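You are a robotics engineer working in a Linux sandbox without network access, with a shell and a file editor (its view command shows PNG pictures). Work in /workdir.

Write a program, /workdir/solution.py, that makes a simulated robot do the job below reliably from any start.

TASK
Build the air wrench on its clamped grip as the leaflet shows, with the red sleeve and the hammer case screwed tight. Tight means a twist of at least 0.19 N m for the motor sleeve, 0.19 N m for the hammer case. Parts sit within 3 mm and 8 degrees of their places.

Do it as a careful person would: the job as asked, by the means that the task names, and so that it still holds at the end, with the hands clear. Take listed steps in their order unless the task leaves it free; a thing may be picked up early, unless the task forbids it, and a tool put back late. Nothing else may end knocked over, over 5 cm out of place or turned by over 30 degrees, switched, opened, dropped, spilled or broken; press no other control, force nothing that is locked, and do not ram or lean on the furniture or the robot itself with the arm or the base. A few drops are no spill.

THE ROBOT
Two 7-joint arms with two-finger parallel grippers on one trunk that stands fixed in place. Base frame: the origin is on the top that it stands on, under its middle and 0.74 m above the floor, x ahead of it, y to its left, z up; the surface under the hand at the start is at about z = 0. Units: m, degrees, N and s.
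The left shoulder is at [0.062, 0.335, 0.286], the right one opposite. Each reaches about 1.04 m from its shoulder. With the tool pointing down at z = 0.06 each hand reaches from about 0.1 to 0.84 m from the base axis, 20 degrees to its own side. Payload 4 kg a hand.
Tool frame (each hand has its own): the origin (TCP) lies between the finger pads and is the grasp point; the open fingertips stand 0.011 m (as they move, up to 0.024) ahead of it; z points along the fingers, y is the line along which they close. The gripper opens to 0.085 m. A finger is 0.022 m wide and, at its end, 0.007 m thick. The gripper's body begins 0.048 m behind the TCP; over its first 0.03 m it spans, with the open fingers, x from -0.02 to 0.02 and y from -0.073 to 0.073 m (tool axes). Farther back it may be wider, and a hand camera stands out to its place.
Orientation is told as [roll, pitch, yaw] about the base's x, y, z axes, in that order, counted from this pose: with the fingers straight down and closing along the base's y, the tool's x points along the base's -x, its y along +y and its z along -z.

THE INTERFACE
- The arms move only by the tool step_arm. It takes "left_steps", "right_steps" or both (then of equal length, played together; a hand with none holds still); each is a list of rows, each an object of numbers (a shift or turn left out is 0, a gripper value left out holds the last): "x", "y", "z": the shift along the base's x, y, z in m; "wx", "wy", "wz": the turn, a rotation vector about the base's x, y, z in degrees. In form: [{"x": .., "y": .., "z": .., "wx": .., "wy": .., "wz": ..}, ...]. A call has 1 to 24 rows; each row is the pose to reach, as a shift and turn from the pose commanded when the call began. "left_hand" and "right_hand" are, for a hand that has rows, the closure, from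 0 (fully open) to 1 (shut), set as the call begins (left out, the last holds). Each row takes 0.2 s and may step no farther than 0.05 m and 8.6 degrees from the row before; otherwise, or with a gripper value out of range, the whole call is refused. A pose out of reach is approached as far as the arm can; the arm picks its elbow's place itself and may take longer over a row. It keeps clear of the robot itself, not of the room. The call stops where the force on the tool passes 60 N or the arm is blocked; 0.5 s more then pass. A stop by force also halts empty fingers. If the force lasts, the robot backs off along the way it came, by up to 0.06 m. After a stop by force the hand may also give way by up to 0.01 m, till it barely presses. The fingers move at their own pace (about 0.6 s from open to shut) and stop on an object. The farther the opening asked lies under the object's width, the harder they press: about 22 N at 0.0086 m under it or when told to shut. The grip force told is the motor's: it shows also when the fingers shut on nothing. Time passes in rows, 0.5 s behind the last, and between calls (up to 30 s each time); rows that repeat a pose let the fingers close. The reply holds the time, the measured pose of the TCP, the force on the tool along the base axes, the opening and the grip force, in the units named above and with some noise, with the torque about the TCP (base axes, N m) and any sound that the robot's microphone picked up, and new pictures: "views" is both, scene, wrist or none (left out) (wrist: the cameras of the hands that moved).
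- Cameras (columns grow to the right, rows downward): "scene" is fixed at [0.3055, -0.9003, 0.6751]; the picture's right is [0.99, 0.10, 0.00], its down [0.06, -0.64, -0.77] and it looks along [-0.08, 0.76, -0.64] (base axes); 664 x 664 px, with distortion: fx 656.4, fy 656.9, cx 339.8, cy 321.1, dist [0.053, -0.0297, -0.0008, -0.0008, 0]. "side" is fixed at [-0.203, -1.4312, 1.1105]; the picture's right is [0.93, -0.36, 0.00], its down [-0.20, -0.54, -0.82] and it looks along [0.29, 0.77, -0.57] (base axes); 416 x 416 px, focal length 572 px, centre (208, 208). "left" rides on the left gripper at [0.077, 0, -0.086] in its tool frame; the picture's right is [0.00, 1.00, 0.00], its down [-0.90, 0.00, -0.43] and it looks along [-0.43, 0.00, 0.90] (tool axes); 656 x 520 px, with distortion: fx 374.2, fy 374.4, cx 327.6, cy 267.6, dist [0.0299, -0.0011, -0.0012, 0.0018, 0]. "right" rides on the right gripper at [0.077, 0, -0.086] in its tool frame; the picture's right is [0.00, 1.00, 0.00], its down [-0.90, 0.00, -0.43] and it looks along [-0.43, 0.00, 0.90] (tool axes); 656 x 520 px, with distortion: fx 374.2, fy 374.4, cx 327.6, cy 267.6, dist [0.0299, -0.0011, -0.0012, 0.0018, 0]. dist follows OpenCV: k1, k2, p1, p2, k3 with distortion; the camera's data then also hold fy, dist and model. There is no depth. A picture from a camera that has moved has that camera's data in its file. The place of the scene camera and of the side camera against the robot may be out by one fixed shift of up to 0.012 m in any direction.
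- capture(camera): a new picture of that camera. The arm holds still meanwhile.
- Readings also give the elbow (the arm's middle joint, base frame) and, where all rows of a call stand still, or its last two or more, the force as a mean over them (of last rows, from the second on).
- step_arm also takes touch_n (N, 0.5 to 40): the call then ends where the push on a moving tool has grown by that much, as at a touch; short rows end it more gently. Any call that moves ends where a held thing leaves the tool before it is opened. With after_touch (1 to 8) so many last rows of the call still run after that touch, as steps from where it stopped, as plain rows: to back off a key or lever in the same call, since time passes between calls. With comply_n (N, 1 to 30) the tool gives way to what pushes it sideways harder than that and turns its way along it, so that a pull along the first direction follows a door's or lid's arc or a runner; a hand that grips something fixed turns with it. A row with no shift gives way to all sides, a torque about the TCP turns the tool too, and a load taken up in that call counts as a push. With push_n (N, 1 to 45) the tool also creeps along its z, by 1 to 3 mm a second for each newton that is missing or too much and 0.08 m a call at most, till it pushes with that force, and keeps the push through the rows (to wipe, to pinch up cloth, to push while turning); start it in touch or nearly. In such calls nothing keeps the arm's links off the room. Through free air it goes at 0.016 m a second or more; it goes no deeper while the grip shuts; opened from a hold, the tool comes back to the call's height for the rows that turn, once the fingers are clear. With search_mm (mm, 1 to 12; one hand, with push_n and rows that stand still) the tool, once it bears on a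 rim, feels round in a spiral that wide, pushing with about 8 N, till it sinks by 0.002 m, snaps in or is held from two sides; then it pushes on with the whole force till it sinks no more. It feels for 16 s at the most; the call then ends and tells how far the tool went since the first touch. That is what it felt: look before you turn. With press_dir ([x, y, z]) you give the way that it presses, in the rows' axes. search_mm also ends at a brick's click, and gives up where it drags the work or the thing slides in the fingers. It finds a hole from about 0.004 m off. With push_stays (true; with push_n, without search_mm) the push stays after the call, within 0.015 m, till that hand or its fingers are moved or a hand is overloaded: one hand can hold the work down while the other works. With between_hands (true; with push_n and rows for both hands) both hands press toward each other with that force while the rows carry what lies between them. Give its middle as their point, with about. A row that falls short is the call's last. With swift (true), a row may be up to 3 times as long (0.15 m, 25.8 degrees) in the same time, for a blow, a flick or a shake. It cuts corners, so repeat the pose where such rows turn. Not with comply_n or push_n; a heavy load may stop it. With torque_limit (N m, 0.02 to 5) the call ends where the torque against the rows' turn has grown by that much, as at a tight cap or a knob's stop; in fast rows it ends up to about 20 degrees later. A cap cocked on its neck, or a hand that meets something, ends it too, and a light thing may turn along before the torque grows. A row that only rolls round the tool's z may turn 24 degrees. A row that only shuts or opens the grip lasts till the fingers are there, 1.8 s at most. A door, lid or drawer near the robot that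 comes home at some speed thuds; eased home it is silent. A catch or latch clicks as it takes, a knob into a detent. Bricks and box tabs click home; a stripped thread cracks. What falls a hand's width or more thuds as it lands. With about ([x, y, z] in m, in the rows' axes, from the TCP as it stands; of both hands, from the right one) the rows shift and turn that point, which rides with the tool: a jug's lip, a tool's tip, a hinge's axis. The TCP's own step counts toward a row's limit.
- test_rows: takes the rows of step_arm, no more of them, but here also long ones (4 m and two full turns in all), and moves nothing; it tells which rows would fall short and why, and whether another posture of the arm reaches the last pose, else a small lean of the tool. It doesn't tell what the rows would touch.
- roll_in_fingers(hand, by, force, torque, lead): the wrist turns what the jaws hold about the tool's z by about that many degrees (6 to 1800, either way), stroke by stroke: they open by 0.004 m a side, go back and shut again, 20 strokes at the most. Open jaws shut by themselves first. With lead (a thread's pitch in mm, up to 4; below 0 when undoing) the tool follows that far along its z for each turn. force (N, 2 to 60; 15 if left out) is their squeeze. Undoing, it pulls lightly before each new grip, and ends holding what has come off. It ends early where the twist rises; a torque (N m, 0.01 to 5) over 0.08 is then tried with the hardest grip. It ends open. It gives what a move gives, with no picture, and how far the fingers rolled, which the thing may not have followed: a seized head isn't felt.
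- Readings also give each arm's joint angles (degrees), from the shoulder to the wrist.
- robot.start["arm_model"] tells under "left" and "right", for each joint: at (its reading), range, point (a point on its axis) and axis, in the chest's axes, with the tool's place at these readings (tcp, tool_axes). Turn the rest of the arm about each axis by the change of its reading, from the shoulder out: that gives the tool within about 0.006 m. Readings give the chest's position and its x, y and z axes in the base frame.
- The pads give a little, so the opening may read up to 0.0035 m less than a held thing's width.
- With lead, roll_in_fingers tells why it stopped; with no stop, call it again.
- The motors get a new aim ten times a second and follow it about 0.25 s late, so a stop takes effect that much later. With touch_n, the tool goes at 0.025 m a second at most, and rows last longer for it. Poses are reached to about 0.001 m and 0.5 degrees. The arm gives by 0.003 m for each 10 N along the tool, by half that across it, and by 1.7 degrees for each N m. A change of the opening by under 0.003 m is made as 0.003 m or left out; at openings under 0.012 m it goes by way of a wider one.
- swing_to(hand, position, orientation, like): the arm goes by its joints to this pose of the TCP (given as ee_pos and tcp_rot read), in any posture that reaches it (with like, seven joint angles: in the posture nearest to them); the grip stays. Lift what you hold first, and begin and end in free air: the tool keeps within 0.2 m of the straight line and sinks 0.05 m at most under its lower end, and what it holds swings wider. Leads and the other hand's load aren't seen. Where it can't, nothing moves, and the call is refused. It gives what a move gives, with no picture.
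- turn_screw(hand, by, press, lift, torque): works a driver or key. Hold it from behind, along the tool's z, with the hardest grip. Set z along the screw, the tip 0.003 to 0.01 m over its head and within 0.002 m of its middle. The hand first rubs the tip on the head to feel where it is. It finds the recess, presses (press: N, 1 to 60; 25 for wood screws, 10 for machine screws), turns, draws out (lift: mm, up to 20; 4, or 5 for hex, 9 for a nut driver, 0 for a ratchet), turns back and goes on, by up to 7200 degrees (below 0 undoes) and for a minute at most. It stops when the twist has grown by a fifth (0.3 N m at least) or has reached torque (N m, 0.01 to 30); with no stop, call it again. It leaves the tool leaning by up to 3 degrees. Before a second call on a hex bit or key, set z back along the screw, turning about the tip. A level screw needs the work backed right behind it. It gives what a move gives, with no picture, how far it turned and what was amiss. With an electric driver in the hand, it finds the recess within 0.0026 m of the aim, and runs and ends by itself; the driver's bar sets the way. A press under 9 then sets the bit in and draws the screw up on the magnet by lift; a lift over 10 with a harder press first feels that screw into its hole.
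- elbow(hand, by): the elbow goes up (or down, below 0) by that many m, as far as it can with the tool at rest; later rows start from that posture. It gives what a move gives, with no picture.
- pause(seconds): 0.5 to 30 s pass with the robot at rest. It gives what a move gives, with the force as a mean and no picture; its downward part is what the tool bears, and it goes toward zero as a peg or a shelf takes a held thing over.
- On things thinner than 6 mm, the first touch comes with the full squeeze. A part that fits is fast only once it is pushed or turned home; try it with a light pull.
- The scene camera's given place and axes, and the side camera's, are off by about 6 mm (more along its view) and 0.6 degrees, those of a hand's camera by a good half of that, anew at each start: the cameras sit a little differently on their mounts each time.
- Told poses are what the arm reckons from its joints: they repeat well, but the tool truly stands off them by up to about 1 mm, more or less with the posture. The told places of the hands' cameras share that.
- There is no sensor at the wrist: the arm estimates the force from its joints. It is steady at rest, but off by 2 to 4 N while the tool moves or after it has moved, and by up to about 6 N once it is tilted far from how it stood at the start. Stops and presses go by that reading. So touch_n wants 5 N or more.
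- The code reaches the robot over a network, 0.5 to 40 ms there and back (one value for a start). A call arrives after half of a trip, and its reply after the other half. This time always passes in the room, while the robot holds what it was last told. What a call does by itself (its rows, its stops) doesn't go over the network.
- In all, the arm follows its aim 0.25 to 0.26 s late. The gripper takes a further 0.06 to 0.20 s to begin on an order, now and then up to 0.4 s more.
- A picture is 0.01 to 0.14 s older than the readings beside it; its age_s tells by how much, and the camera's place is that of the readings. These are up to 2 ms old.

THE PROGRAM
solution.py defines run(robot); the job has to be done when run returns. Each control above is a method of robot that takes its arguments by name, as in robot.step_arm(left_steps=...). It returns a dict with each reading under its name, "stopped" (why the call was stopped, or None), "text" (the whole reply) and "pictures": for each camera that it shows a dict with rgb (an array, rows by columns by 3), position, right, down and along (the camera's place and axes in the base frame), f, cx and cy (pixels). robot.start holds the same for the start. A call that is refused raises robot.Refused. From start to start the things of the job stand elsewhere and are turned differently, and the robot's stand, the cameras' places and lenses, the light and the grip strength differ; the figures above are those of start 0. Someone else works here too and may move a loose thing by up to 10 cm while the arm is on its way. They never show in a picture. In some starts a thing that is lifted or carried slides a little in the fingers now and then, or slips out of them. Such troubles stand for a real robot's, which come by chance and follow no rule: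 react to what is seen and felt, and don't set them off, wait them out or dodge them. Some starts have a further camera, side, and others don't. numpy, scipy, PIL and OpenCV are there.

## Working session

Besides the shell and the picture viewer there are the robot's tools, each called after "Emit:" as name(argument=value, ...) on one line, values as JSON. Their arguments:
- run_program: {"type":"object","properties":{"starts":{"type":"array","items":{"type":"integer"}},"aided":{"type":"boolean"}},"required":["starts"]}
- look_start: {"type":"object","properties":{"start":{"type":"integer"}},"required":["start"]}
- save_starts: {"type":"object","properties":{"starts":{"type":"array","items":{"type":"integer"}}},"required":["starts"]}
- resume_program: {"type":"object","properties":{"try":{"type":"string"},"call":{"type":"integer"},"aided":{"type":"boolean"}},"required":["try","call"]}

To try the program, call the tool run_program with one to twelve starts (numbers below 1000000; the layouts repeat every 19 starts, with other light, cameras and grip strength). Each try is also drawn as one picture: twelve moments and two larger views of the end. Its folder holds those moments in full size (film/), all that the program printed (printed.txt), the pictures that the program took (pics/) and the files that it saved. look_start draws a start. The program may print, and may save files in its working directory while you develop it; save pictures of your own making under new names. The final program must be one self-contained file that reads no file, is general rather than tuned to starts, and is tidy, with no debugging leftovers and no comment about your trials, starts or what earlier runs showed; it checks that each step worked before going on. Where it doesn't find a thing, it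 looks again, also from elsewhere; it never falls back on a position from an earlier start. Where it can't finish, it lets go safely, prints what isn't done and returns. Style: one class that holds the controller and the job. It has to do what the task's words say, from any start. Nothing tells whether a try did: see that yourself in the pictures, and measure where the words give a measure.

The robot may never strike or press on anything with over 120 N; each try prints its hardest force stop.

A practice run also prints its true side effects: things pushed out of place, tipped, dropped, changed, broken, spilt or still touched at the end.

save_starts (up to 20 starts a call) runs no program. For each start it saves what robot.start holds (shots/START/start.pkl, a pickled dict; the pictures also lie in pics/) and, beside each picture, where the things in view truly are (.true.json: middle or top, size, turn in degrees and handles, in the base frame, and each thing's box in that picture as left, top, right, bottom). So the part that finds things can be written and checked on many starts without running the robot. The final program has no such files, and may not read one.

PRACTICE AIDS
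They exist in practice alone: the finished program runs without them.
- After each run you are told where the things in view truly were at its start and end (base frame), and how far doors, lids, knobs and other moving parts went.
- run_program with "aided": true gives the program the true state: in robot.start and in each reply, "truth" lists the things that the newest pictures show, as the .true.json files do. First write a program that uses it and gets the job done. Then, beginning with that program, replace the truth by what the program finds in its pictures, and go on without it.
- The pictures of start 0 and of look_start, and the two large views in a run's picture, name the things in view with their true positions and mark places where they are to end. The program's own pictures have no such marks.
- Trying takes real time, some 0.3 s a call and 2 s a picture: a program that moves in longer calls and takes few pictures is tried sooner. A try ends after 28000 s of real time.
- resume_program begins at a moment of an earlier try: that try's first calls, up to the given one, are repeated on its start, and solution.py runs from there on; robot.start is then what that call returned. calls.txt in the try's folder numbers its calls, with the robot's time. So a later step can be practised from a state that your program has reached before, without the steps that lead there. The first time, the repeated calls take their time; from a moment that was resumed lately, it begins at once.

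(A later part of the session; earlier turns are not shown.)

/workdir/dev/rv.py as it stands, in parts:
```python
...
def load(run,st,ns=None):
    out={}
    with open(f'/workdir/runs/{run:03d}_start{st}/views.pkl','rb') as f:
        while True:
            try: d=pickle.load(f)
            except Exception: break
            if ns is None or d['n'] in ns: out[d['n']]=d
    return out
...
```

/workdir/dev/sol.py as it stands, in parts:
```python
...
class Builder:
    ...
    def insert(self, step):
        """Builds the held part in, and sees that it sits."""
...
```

```bash
cd /workdir/dev; cat rv.py; cat lg.sh; grep -n "PICK anvil\|PICK case" ../runs/019_start1101/log.txt; tail -70 ../runs/019_start1101/log.txt | grep -v "swing\|trim" | cut -c1-200
```

```text
from dimfit import *
KN={k.name:k for k in KINDS}
def load(run,st,ns=None):
    out={}
    with open(f'/workdir/runs/{run:03d}_start{st}/views.pkl','rb') as f:
        while True:
            try: d=pickle.load(f)
            except Exception: break
            if ns is None or d['n'] in ns: out[d['n']]=d
    return out
def view(d):
    b=mk(); b.mount=d['mount']; b.grip=d['grip']; b.bench=d['bench']; rgb=cv2.imdecode(d['jpg'],1)
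    v=b.make_view(dict(rgb=rgb,f=d['focal'][0],fy=d['focal'][1],cx=d['centre'][0],cy=d['centre'][1],dist=d['dist']),d['hand'],d['tool'],d['width'],STAND); v.soft=rgb
    return b,v
def part(d,name,near=None):
    c=[p for p in d['parts'] if p[0]==name]; return min(c,key=lambda p:norm(p[2][:3,3]-d['tool'][:3,3]))
if __name__=='__main__':
    run,st=int(sys.argv[1]),int(sys.argv[2]); ns=list(map(int,sys.argv[3:])); D=load(run,st,ns)
    grid([view(D[n])[1].soft for n in ns],n=3 if len(ns)!=4 else 2,s=1 if len(ns)<5 else .8)
def seen_views(run,st,name,key='seen'):
    L=open(f'/workdir/runs/{run:03d}_start{st}/log.txt').read().split('\n'); ns=[int(L[k-1].split()[-1]) for k,l in enumerate(L) if f'  {key} {name}' in l]
    return list(load(run,st,ns).values())
def bake(d):
    b,v=view(d); v.tool0=v.tool; v.tool=v.tool@d['mount'][d['hand']]@inv(N0); return v
#!/bin/bash
# usage: lg.sh run start [from] [to]
grep -E "^[0-9]+ " /workdir/runs/$1_start$2/log.txt | awk -v a=${3:-0} -v b=${4:-99999} '$1>=a && $1<=b' | grep -v -E "^\S+     (swing|trim${5:+|$5})" | sed -E 's/the force on the tool changed by as much as was asked.*got/TOUCH/; s/stopped in row [0-9]+ \([a-z]+ hand\): //; s/; the commanded pose is now the measured one//; s/ 0\.0\]/]/g; s/\[-?0\.0 -?0\.0\]//g' | cut -c1-200
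695:1487 PICK anvil 96.38 [510.6 -503.9 12.2] right 20.00 [270.0 -40.0 0.0 0.0] 10.79 33.00 None
723:1541 PICK case 94.20 [303.2 -271.4 27.7] left 54.70 [270.0 -90.0 0.0 0.0] 7.56 67.70 [260.0 40.0 27.7]
745:1585 PICK case 94.20 [298.9 -273.2 27.7] left 54.70 [270.0 -90.0 0.0 0.0] 7.56 67.70 [260.0 40.0 27.7]
761:1626 PICK case 94.20 [260.0 40.0 27.7] left 54.70 [90.0 50.0 0.0 0.0] 11.69 67.70 [240.0 -280.0 40.0]
777:1666 PICK case 0.00 [240.0 -280.0 40.0] left 54.70 [90.0 0.0 0.0 0.0] 0.01 67.70 None
1551     look 161
1551   seen case 0.35 [0.1 -1.8 0.0] [-0.0 -0.0 -0.6]
1551   wider case 0.35 [0.1 -1.8 0.0] [0.0 -0.0 -0.6]
1551   wider case 0.35 [0.1 -1.8 0.0] [-0.0 -0.0 -0.6]
1555   at [0.2 0.1 -0.3] False False
1557   shut 54.30 [0.2 -0.0 0.2] [0.1 -1.2 2.0]
1559 DRILL case
1562 LOST case 0.00 [295.1 -271.4 77.1]
1562 MISHAP the case is not in the fingers
1564 SEEK ['case'] [295.1 -271.4 0.0]
1572     look 162
1576     look 163
1585     look 164
1585   FOUND case 0.40 0.83798283 [298.9 -273.2 27.7] 94.20
1585 PICK case 94.20 [298.9 -273.2 27.7] left 54.70 [270.0 -90.0 0.0 0.0] 7.56 67.70 [260.0 40.0 27.7]
1599     look 165
1599   seen case 0.35 [0.7 -1.8 0.0] [0.0 -0.0 -0.2]
1599   wider case 0.35 [0.7 -1.8 0.0] [0.0 -0.0 -0.2]
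1599   wider case 0.35 [0.7 -1.8 0.0] [0.0 -0.0 -0.2]
1605   at [0.3 -0.3 -0.2] False False
1607   shut 54.00 [-0.3 0.3 -0.2] [-1.6 -2.0 1.4]
1619     look 166
1619   held 0.32 1
1624   down True [-0.1 -0.6 -0.4] [-0.6 -0.1 0.7]
1626 PICK case 94.20 [260.0 40.0 27.7] left 54.70 [90.0 50.0 0.0 0.0] 11.69 67.70 [240.0 -280.0 40.0]
1636     look 167
1636   seen case 0.35 [0.7 -0.3 0.0] [-0.0 0.0 0.4]
1636   wider case 0.35 [0.7 -0.3 0.0] [-0.0 -0.0 0.4]
1636   wider case 0.35 [0.7 -0.3 0.0] [-0.0 0.0 0.4]
1643   at [-0.5 -0.6 -0.2] False False
1644   shut 54.30 [0.4 -0.3 -0.7] [0.6 -3.7 0.6]
1657     look 168
1657   held 0.03 1
1657   SLID 0.17 [0.5 -0.2 1.4] [0.1 -29.7 -0.0]
1662   down True [0.1 0.8 7.2] [-0.4 -2.1 2.0]
1666 PICK case 0.00 [240.0 -280.0 40.0] left 54.70 [90.0 0.0 0.0 0.0] 0.01 67.70 None
1676     look 169
1676   seen case 0.13 [-0.3 4.2 0.0] [0.0 0.0 0.0]
1676   wider case 0.38 [-1.8 6.6 0.0] [0.0 0.0 0.0]
1681   at [0.0 0.0 -0.1] False False
1683   shut 54.30 [0.1 -0.4 -0.1] [-1.4 -2.3 0.2]
1689     look 170
1689   sight 0.72 [-0.2 1.3 0.0] [0.0 0.0 0.0]
1689   held 0.31 1
1699   in False 110.67 want 111.50 [0.1 -0.6] [-1.6 -4.0 4.4]
1762   screw 165.20 None 920.00 []
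1788   screw 164.80 the twist at the wrist rose to the torque asked for 144.00 []
```

```bash
cd /workdir/dev; ./lg.sh 019 1101 1480 1541; cat > /tmp/t4.py <<'EOF'
import sys,glob; sys.path.insert(0,'/workdir/dev')
import rv
for run,sts in ((19,(1000,1017,1028,1033,1007,1101,1102,1103,1105,1107)),):
  for st in sts:
    D=rv.load(run,st); o=[]
    for n,d in D.items():
        t=d.get('truth') or []
        a=[x for x in t if x.get('name')=='drive anvil' and x['middle'][2]>0.16 and x['middle'][2]<0.172] if t and isinstance(t,list) else []
        c=[x for x in t if x.get('name')=='hammer cage'] if a else []
        if a: o.append((n,a[0].get('turn'),c and c[0].get('turn')))
    print(st,o)
print(t[:2] if t else D[n-1]['truth'])
EOF
python3 /tmp/t4.py; ls ../runs/019_start1101/ ../runs/019_start1101/film
```

```text
1480     look 153
1480   sight 0.67 [0.2 0.4] 
1482   in False 143.19 want 143.50 [0.2 0.2] [1.4 -3.0]
1486     look 154
1487     look 155
1487   check 0.36 -2.00 else 0.30 4.00 colour 0.77
1487 PICK anvil 96.38 [510.6 -503.9 12.2] right 20.00 [270.0 -40.0 0.0] 10.79 33.00 None
1496     look 156
1496   seen anvil 0.37 [0.2 -2.1] [0.2 -0.2 -0.4]
1499   at [-0.2 -0.1 -0.3] False False
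1500   shut 20.00 [0.3 -0.3 -0.1] [1.0 0.6 1.1]
1506 REFUSED [12.1 3.5 1.9 121.1 -108.4 -51.6 69.2] [27.7 32.7 0.0 81.5 -12.3 104.1 -17.5]
1506 REFUSED [12.1 3.5 1.9 121.1 -108.4 -51.6 69.2] [19.9 18.1 0.9 101.3 -60.3 26.3 25.8]
1509 REFUSED [15.9 10.8 1.3 111.1 -85.2 -12.8 48.5] [19.9 18.1 0.9 101.3 -60.3 26.3 25.8]
1518     look 157
1518   sight 0.64 [-0.2 0.5] 
1518   watch 6.02 0.12
1525     look 158
1531   sight 0.68 [0.3 0.7 -0.3] 
1531   held 0.47 2
1531   SLID 0.47 [0.1 -0.1 -0.8] [0.0 -0.5 2.8]
1536   in True 125.35 want 125.50 [0.0 -0.1] [3.9 -2.1 -0.3]
1540     look 159
1541     look 160
1541   check 0.41 1.00 else 0.19 4.00 colour True
1541 PICK case 94.20 [303.2 -271.4 27.7] left 54.70 [270.0 -90.0 0.0] 7.56 67.70 [260.0 40.0 27.7]
1000 []
1017 []
1028 []
1033 []
1007 []
1101 []
1102 []
1103 []
1105 []
1107 []
[{'name': 'sealed bearing', 'centre': [0.202, -0.024, 0.105], 'size': [0.028, 0.028, 0.01], 'yaw': -174.0, 'tilt': 0, 'foot_top_z': [0.1, 0.11]}, {'name': 'sealed bearing', 'centre': [0.202, -0.024, 0.043], 'size': [0.028, 0.028, 0.01], 'yaw': -138.0, 'tilt': 0, 'foot_top_z': [0.038, 0.048]}]
../runs/019_start1101/:
calls.txt
film
film.png
log.txt
pics
printed.txt
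solution.py
views.pkl

../runs/019_start1101/film:
00_0s.png
01_60s.png
02_109s.png
03_179s.png
04_288s.png
05_406s.png
06_636s.png
07_833s.png
08_1060s.png
09_1311s.png
10_1531s.png
11_1798s.png
```

```bash
cd /workdir/dev; cat > /tmp/t4.py <<'EOF'
import sys,glob; sys.path.insert(0,'/workdir/dev')
import rv
for run,sts in ((19,(1000,1017,1028,1033,1007,1101,1102,1103,1105,1107)),(18,(1005,1016,1018,1030,1031,1039,900001))):
  for st in sts:
    D=rv.load(run,st); o=[]
    for n,d in D.items():
        t=d.get('truth') or []
        a=[x for x in t if x.get('name')=='drive anvil' and 0.16<x['centre'][2]<0.172]
        c=[x for x in t if x.get('name')=='hammer cage'] if a else []
        if a: o.append((n,a[0].get('yaw'),c and c[0].get('yaw')))
    print(st,o[:2],o[-2:])
EOF
python3 /tmp/t4.py; python3 rv.py 19 1101 159 160 170
```

```text
1000 [] []
1017 [] []
1028 [] []
1033 [] []
1007 [] []
1101 [] []
1102 [] []
1103 [] []
1105 [] []
1107 [] []
1005 [] []
1016 [] []
1018 [] []
1030 [] []
1031 [] []
1039 [] []
900001 [] []
```

View /workdir/my/a.png

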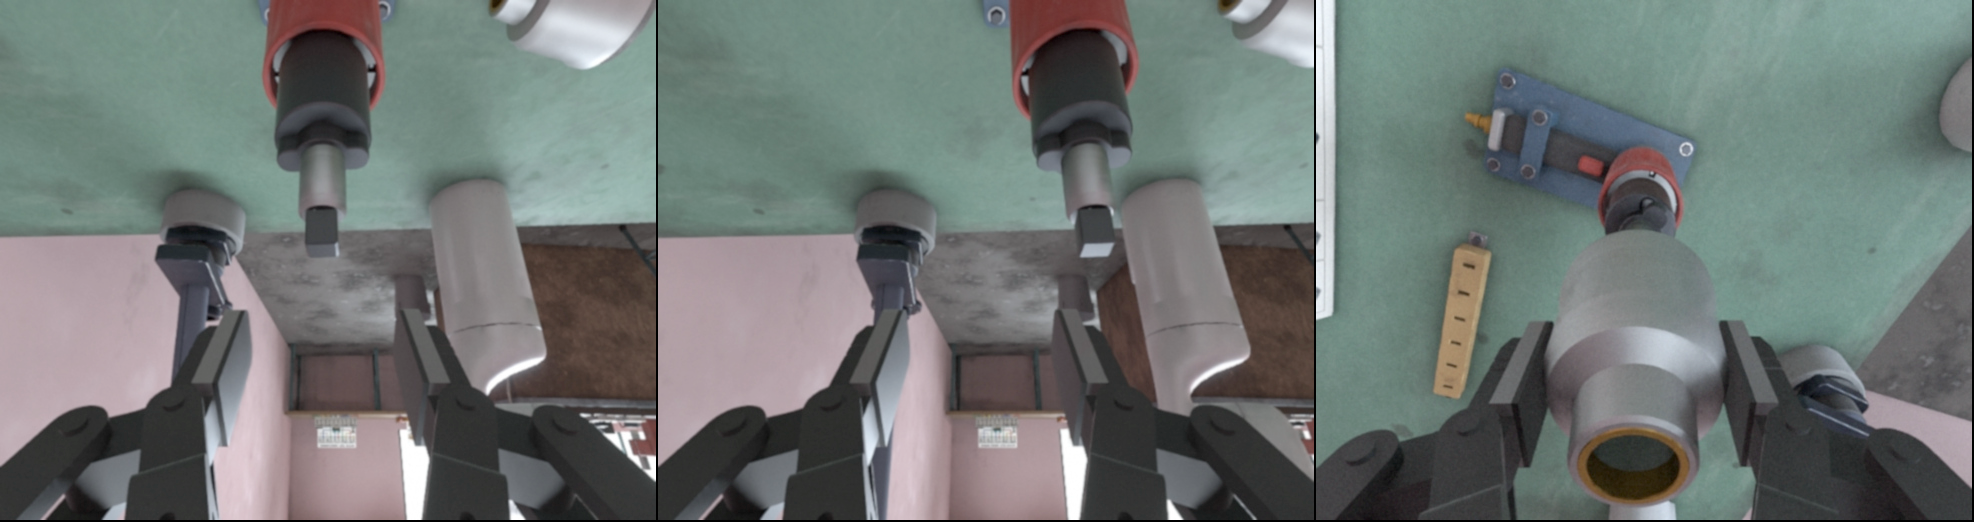

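```bash
cd /workdir/dev; for s in 1101 1102 1103 1104 1105 1106 1107; do echo == $s; grep -A14 "PICK.*30.0\] " ../runs/019_start$s/log.txt | grep -E "PICK.* -?30.0\] |shut|MISHAP|down|LOST|DRILL" | cut -c1-150; done | head -120
```

```text
== 1101
== 1102
800 PICK vane 90.00 [402.1 29.2 4.9] right 40.00 [90.0 -90.0 -8.0 30.0] 5.32 53.00 [300.0 100.0 4.9]
833   shut 14.00 [7.1 -2.6 0.5] [-10.3 -6.0 6.4]
833 MISHAP the vane is not between the fingers
1562 PICK vane 90.00 [403.3 15.8 0.9] right 40.00 [0.0 -90.0 0.0 -30.0] 2.52 53.00 [240.0 140.0 0.9]
1576   shut 39.50 [-1.3 -3.1 2.0] [1.7 0.0 6.6]
1588   down True [-0.1 0.6 -1.7] [-1.4 1.5 0.0]
== 1103
623 PICK vane 90.00 [412.7 73.9 21.4] left 40.00 [270.0 90.0 0.0 -30.0] 2.05 53.00 [260.0 40.0 4.9]
636   shut 11.20 [-0.8 0.4 -0.4] [1.3 -2.7 1.7]
636 MISHAP the vane is not between the fingers
691 PICK vane 90.00 [382.2 66.8 0.9] left 40.00 [0.0 -90.0 -8.0 30.0] 3.91 53.00 [260.0 40.0 0.9]
707   shut 10.80 [0.0 -0.1 1.7] [-2.5 -0.8 12.5]
707 MISHAP the vane is not between the fingers
== 1104
616 PICK vane 90.00 [383.9 159.1 0.9] left 40.00 [180.0 90.0 0.0 30.0] 2.84 53.00 [460.0 340.0 0.9]
629   shut 38.40 [-0.6 -1.2 0.3] [-3.5 -2.2 8.1]
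630 LOST vane 17.70 [384.6 160.7 9.4]
630 MISHAP the vane is not in the fingers
650 PICK vane 90.00 [386.9 161.7 4.9] left 40.00 [90.0 -90.0 0.0 30.0] 2.66 53.00 [460.0 340.0 4.9]
665   shut 0.00 [-0.7 0.3 1.6] [-0.3 -0.2 4.9]
665 MISHAP the vane is not between the fingers
== 1105
519 PICK vane 90.00 [325.0 242.9 0.9] right 40.00 [180.0 90.0 -8.0 30.0] 4.19 53.00 [240.0 180.0 0.9]
541   shut 0.00 [-1.9 1.7 3.6] [0.3 0.4 9.3]
541 MISHAP the vane is not between the fingers
562 PICK vane 90.00 [373.2 375.1 0.9] left 40.00 [180.0 90.0 8.0 -30.0] 4.89 53.00 [320.0 -80.0 0.9]
588   shut 14.40 [-2.5 -1.4 1.7] [1.0 0.2 13.1]
588 MISHAP the vane is not between the fingers
658 PICK vane 90.00 [373.1 360.5 0.9] left 40.00 [180.0 90.0 8.0 -30.0] 9.30 53.00 [320.0 -80.0 0.9]
675   shut 10.90 [-5.8 -0.6 1.8] [6.4 -2.5 10.6]
675 MISHAP the vane is not between the fingers
== 1106
== 1107
658 PICK vane 90.00 [216.7 278.4 0.9] right 40.00 [180.0 90.0 0.0 -30.0] 3.94 53.00 [460.0 -420.0 0.9]
678   shut 38.40 [-1.0 0.4 -0.2] [0.9 1.2 5.2]
693   down True [0.1 0.4 0.3] [-0.9 0.6 0.3]
```

```bash
cd /workdir/dev; ./lg.sh 019 1105 335 400; sed -n 182,192p ../runs/019_start1105/log.txt | cut -c1-250
```

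```text
337     look 41
345     look 42
345   FOUND vane 0.49 0.7249663 [325.0 242.9 0.9] 90.00
345 PICK vane 0.00 [355.9 261.2 22.4] right 3.00 [0.0 0.0 4.5] 1.08 16.00 None
356     look 43
356   seen vane 0.26 [0.8 3.2] [0.0 0.0 -11.4]
356   wider vane 0.00 [-15.2 9.9] [0.0 0.0 -1.4]
356   wider vane 0.27 [3.3 2.2] [0.0 0.0 -26.2]
358   at [-0.7 0.3 -0.4] False False
359   shut 3.50 [-0.2 -2.5 -0.1] [-0.1 -3.4 2.7]
361 STOP right  [1.8 6.4 14.6] [363.0 270.6 100.1] rce: [1.1, -0.1, 7.9]
361 MISHAP the right arm was held up
363 STOP right  [-1.5 -6.2 -14.0] [361.5 264.4 126.1]  176.6]
363 MISHAP the right arm was held up
369     look 44
373   down True [0.2 0.4 0.3] [-0.5 -0.9 3.4]
376 PICK vane 0.00 [240.0 160.0 19.4] right 3.00 [0.0 0.0 4.5] 0.80 16.00 None
379     look 45
379   seen vane 0.50 [0.2 0.1] [0.0 0.0 0.7]
379   wider vane 0.52 [0.7 1.1] [0.0 0.0 0.3]
381   at [-0.0 -0.1 0.1] False False
383   shut 3.20 [0.1 -0.0 0.1] [-0.8 -0.1 2.5]
388     look 46
388   sight 0.74 [0.3 0.4] [0.0 0.0 -0.9]
392   in False 73.59 want 74.00 [-0.3 -0.3] [0.3 -0.3 3.0]
395     look 47
396     look 48
396   check 0.38 0.00 else 0.27 4.00 colour 0.93
396 PICK vane 0.00 [346.5 331.1 22.4] left 3.00 [0.0 0.0 -4.5] 2.35 16.00 None
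361 STOP right  [1.8 6.4 14.6] [363.0 270.6 100.1] rce: [1.1, -0.1, 7.9]
right_wrist_torque: [0.09, 0.15, 0.11]
right_gripper_width: 0.0032
right_finger_force: 39.9
right_joint angles: [63.7, 59.5, 1.6, 47.1, -1.4, 71.7, -65.8]
right_elbow: [0.225, -0.0071, 0.4989]
right joints allow a turn about the tool's z of: [120.0, -260.0]
chest position: [-0.0001, -0.0001, 0.2859]
chest axes: [[1.0, 0.0, 0.0002], [0.0, 1.0, 0.0001], [-0.0002, -0.0001, 1.0]]
361 MISHAP the right arm was held up
363 STOP right  [-1.5 -6.2 -14.0] [361.5 264.4 126.1]  176.6]
```

```bash
cd /workdir/runs/019_start1105; awk '$0 ~ /35[6-9]\.|36[0-4]\./' calls.txt | cut -c1-330 | head -20; sed -n 1,3p calls.txt | cut -c1-300
```

```text
187 357.3 s step_arm
188 358.5 s step_arm
189 359.4 s step_arm
190 361.1 s step_arm
191 362.6 s step_arm
192 364.2 s step_arm
708 1363.2 s swing_to
709 1363.2 s capture
1 5.8 s swing_to
2 13.2 s swing_to
3 15.3 s swing_to
```

```bash
cd /workdir/dev; ./lg.sh 019 1104 850 1500 look | cut -c1-170 | head -90; ./lg.sh 019 1106 450 800 look | cut -c1-170 | head -40
```

```text
856   FOUND vane 0.48 0.7295685 [447.6 5.5 0.9] 90.00
856 PICK vane 90.00 [447.6 5.5 0.9] left 11.00 [270.0 -50.0 0.0] 11.46 24.00 [260.0 200.0 19.4]
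875   seen vane 0.54 [0.0 0.3] [0.0 0.0 0.4]
878   at [-0.1 -0.5 -0.7] True False
879   shut 10.90 [0.9 -0.2 0.3] [-0.4 -1.4 4.2]
885 STOP left stopped (left hand): the held thing left the tool; the commanded pose is now the measured  [145.6 -153.1 -27.9] [426.8 34.6 106.5] 
885 LOST vane 0.00 [438.7 46.2 79.5]
885 MISHAP the vane is not in the fingers
887 SEEK ['vane'] [438.7 46.2]
908   FOUND vane 0.49 0.7556301 [432.4 36.5 0.9] 90.00
908 PICK vane 90.00 [432.4 36.5 0.9] right 11.00 [270.0 -50.0 0.0] 14.82 24.00 [240.0 200.0 19.4]
928   seen vane 0.54 [0.2 0.5] [-0.0 -0.0 0.1]
931   at [0.1 -0.1 -0.5] True False
933   shut 10.90 [0.2 -1.6 0.2] [2.7 0.1 4.6]
938 STOP right stopped (right hand): the held thing left the tool; the commanded pose is now the measured [169.1 -150.5 8.9] [430.7 37.0 112.7] 
938 LOST vane 0.00 [425.3 53.4 86.3]
938 MISHAP the vane is not in the fingers
940 SEEK ['vane'] [425.3 53.4]
961   FOUND vane 0.48 0.72729063 [337.7 140.4 0.9] 90.00
961 PICK vane 90.00 [337.7 140.4 0.9] right 11.00 [270.0 -45.0 0.0] 13.88 24.00 [240.0 200.0 19.4]
979   seen vane 0.50 [0.3 0.3] [-0.0 -0.0 0.9]
983   at [-0.1 0.3 -0.3] True False
984   shut 10.90 [0.1 -1.8 -0.2] [2.7 2.2 5.4]
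1002   down True [-0.0 0.4 0.8] [2.2 1.9 1.0]
1004 PICK vane 0.00 [240.0 200.0 19.4] right 3.00 [0.0 0.0 -4.5] 0.80 16.00 None
1010   seen vane 0.46 [1.1 1.8] [-0.0 -0.0 1.3]
1010   wider vane 0.46 [0.9 0.5] [-0.0 -0.0 1.1]
1014   at [0.5 0.6 -0.3] False False
1015   shut 3.20 [-0.6 -0.3 -0.4] [1.2 0.8]
1021   sight 0.62 [-0.7 0.3] [0.0 0.0 -0.9]
1024   in False 74.20 want 74.00 [0.4 0.4] [0.9 1.0 -1.1]
1029   check 0.29 0.00 else 0.23 4.00 colour 0.78
1029 MISHAP the vane can't be reached
1032 SEEK ['vane'] [490.1 138.8]
1048   FOUND vane 0.47 0.75227845 [490.1 138.7 0.9] 90.00
1048 PICK cage 0.00 [311.7 -63.7 21.2] right 44.00 [310.0 0.0 0.0] 0.11 57.00 [240.0 200.0 21.2]
1061   seen cage 0.38 [0.7 -0.0] [0.0 0.0 -0.2]
1061   wider cage 0.38 [0.6 -0.0] [0.0 0.0 -0.3]
1065   at [0.8 0.9 -0.1] False False
1066   shut 43.50 [-1.1 -0.6 0.2] [1.2 1.0 -0.7]
1069 STOP right the held thing left the tool; the commanded pose is now the [-0.3 -0.6 -39.4] [313.0 -63.8 131.7] 
1069 LOST cage 0.00 [312.8 -64.9 111.6]
1069 MISHAP the cage is not in the fingers
1072 SEEK ['cage'] [312.8 -64.9]
1088   FOUND cage 0.41 0.8649593 [313.9 -64.2 21.2] 0.00
1088 PICK cage 0.00 [313.9 -64.2 21.2] right 44.00 [300.0 0.0 0.0] 0.08 57.00 [240.0 200.0 21.2]
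1103   seen cage 0.38 [0.2 0.1] [0.0 0.0 -0.2]
1103   wider cage 0.38 [0.2 0.1] [0.0 0.0 -0.2]
1106   at [0.2 0.3 0.3] False False
1107   shut 44.00 [-0.5 -0.1 0.3] [1.7 1.6 -0.8]
1114   held 0.54 1
1119   down True [-0.7 -0.2 -0.1] [0.3 -0.5 -3.6]
1121 PICK bush 0.00 [299.0 122.3 5.4] right 18.00 [240.0 0.0 0.0] 0.01 31.00 [320.0 -80.0 5.4]
1124   seen bush 0.47 [-0.0 -0.1] 
1126   at [0.1 0.1 -0.7] False False
1127   shut 18.00 [-0.1 -0.2 0.2] [0.8 1.1 0.9]
1133   held 0.45 1
1138   down True [0.1 0.3] [2.3 1.6 -0.1]
1140 MISHAP the vane can't be reached
1142 SEEK ['vane'] [490.1 138.7]
1160   FOUND vane 0.30 0.73402804 [492.5 137.5 11.3] 57.12
1160 MISHAP the vane can't be reached
1179 SEEK ['vane'] [492.5 137.5]
1196   FOUND vane 0.28 0.74673235 [492.6 137.5 11.8] 57.81
1196 MISHAP the vane can't be reached
1217 SEEK ['vane'] [492.6 137.5]
1234   FOUND vane 0.26 0.6905335 [494.1 135.2 14.6] 44.59
1234 MISHAP the vane can't be reached
1256 SEEK ['vane'] [494.1 135.2]
1273   FOUND vane 0.23 0.3514498 [490.9 145.5 16.8] 26.26
1273 MISHAP the vane can't be reached
1295 SEEK ['vane'] [490.9 145.5]
1319   FOUND vane 0.28 0.4942089 [495.6 123.4 19.4] 0.00
1319 PICK vane 0.00 [495.6 123.4 19.4] left 3.00 [0.0 0.0 4.5] 9.96 13.00 None
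1353   seen vane 0.11 [2.5 -1.4] [0.0 0.0 -5.8]
1353   wider vane 0.08 [15.0 14.5] [0.0 0.0 -0.2]
1353   wider vane 0.18 [-3.9 0.8] [0.0 0.0 75.3]
1353 MISHAP the vane is not where it was
1356 SEEK ['vane'] [495.6 123.4]
1377   FOUND vane 0.25 0.7843611 [498.6 142.8 4.9] 90.00
1377 MISHAP the vane can't be reached
1400 SEEK ['vane'] [498.6 142.8]
1418   FOUND vane 0.23 0.58971643 [502.4 139.0 16.4] 38.68
1418 MISHAP the vane can't be reached
1438 SEEK ['vane'] [502.4 139.0]
1457 SEEK ['vane'] [480.0 80.0]
1495   FOUND vane 0.29 0.8078199 [499.2 143.9 4.9] 90.00
1495 MISHAP the vane can't be reached
453   FOUND vane 0.39 0.82760215 [347.4 212.2 17.4] 90.00
453 PICK vane 0.00 [339.7 265.0 22.4] left 3.00 [0.0 0.0 4.5] 1.60 16.00 None
467   seen vane 0.40 [1.4 0.7] [0.0 0.0 1.9]
467   wider vane 0.40 [1.4 0.7] [0.0 0.0 2.0]
469   at [0.2 0.4 -0.1] False False
470   shut 3.20 [-0.3 0.3 -0.0] [1.7 -0.1 0.2]
476 STOP left stopped (left hand): the held thing left the tool; the commanded pose is now the measured  [40.5 40.2 -18.2] [286.8 -52.6 213.4] 
476 LOST vane 0.00 [287.1 -47.7 180.3]
476 MISHAP the vane is not in the fingers
479 SEEK ['vane'] [287.1 -47.7]
496   FOUND vane 0.48 0.5032595 [272.2 -38.4 7.9] 90.00
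496 PICK vane 90.00 [347.4 212.2 17.4] right 11.00 [270.0 -50.0 0.0] 11.61 24.00 [240.0 100.0 19.4]
512   seen vane 0.36 [0.4 0.2] [-0.0 0.0 0.1]
516   at [0.4 -0.3 -0.7] True False
518   shut 10.80 [-0.0 0.8 -0.8] [-2.1 -4.2 5.9]
536   down True [0.1 -0.0 0.8] [-0.5 -1.6 1.3]
538 PICK vane 0.00 [240.0 100.0 19.4] right 3.00 [0.0 0.0 -4.5] 0.84 16.00 None
543   seen vane 0.50 [0.2 -0.4] [0.0 -0.0 0.3]
543   wider vane 0.50 [0.2 -0.4] [0.0 -0.0 0.3]
546   at [-0.4 0.3 -0.1] False False
547   shut 3.20 [-0.1 0.4 0.1] [1.1 -0.7 -1.0]
553   sight 0.70 [-0.1 -0.8] [0.0 0.0 1.7]
556   in False 74.64 want 74.00 [-0.2 0.1] [0.6 0.3 -0.4]
561   check 0.26 0.00 else 0.18 4.00 colour 0.54
561 MISHAP the vane can't be reached
564 SEEK ['vane'] [272.2 -38.4]
580   FOUND vane 0.48 0.73246926 [272.9 -39.0 7.9] 90.00
580 PICK bearing 0.00 [261.8 14.6 4.4] right 28.00 [300.0 0.0 0.0] 0.20 41.00 [260.0 100.0 4.4]
591   seen bearing 0.37 [0.6 -0.2] 
594   at [-0.2 0.3 0.2] False False
595   shut 28.00 [-0.3 0.1 -0.1] [0.8 -2.8 -1.5]
602   held 0.44 1
607   down True [-0.1 0.3 0.1] [-1.2 -1.5 0.7]
609 PICK pin 0.00 [294.8 -133.5 14.0] left 8.00 [120.0 0.0 0.0] 1.01 21.00 [440.0 40.0 14.0]
622   seen pin 0.41  
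624   at [0.1 0.1 -0.5] False False
625   shut 8.00 [0.1 0.1 -0.5] [1.1 -0.3 0.1]
635   down True [-0.0 0.1] [0.2 -0.3 1.1]
637 PICK spring 0.00 [325.8 -125.5 8.4] left 16.60 [100.0 0.0 8.0] 1.40 29.60 [460.0 220.0 8.4]
642   seen spring 0.28 [0.2 -1.0] 
```

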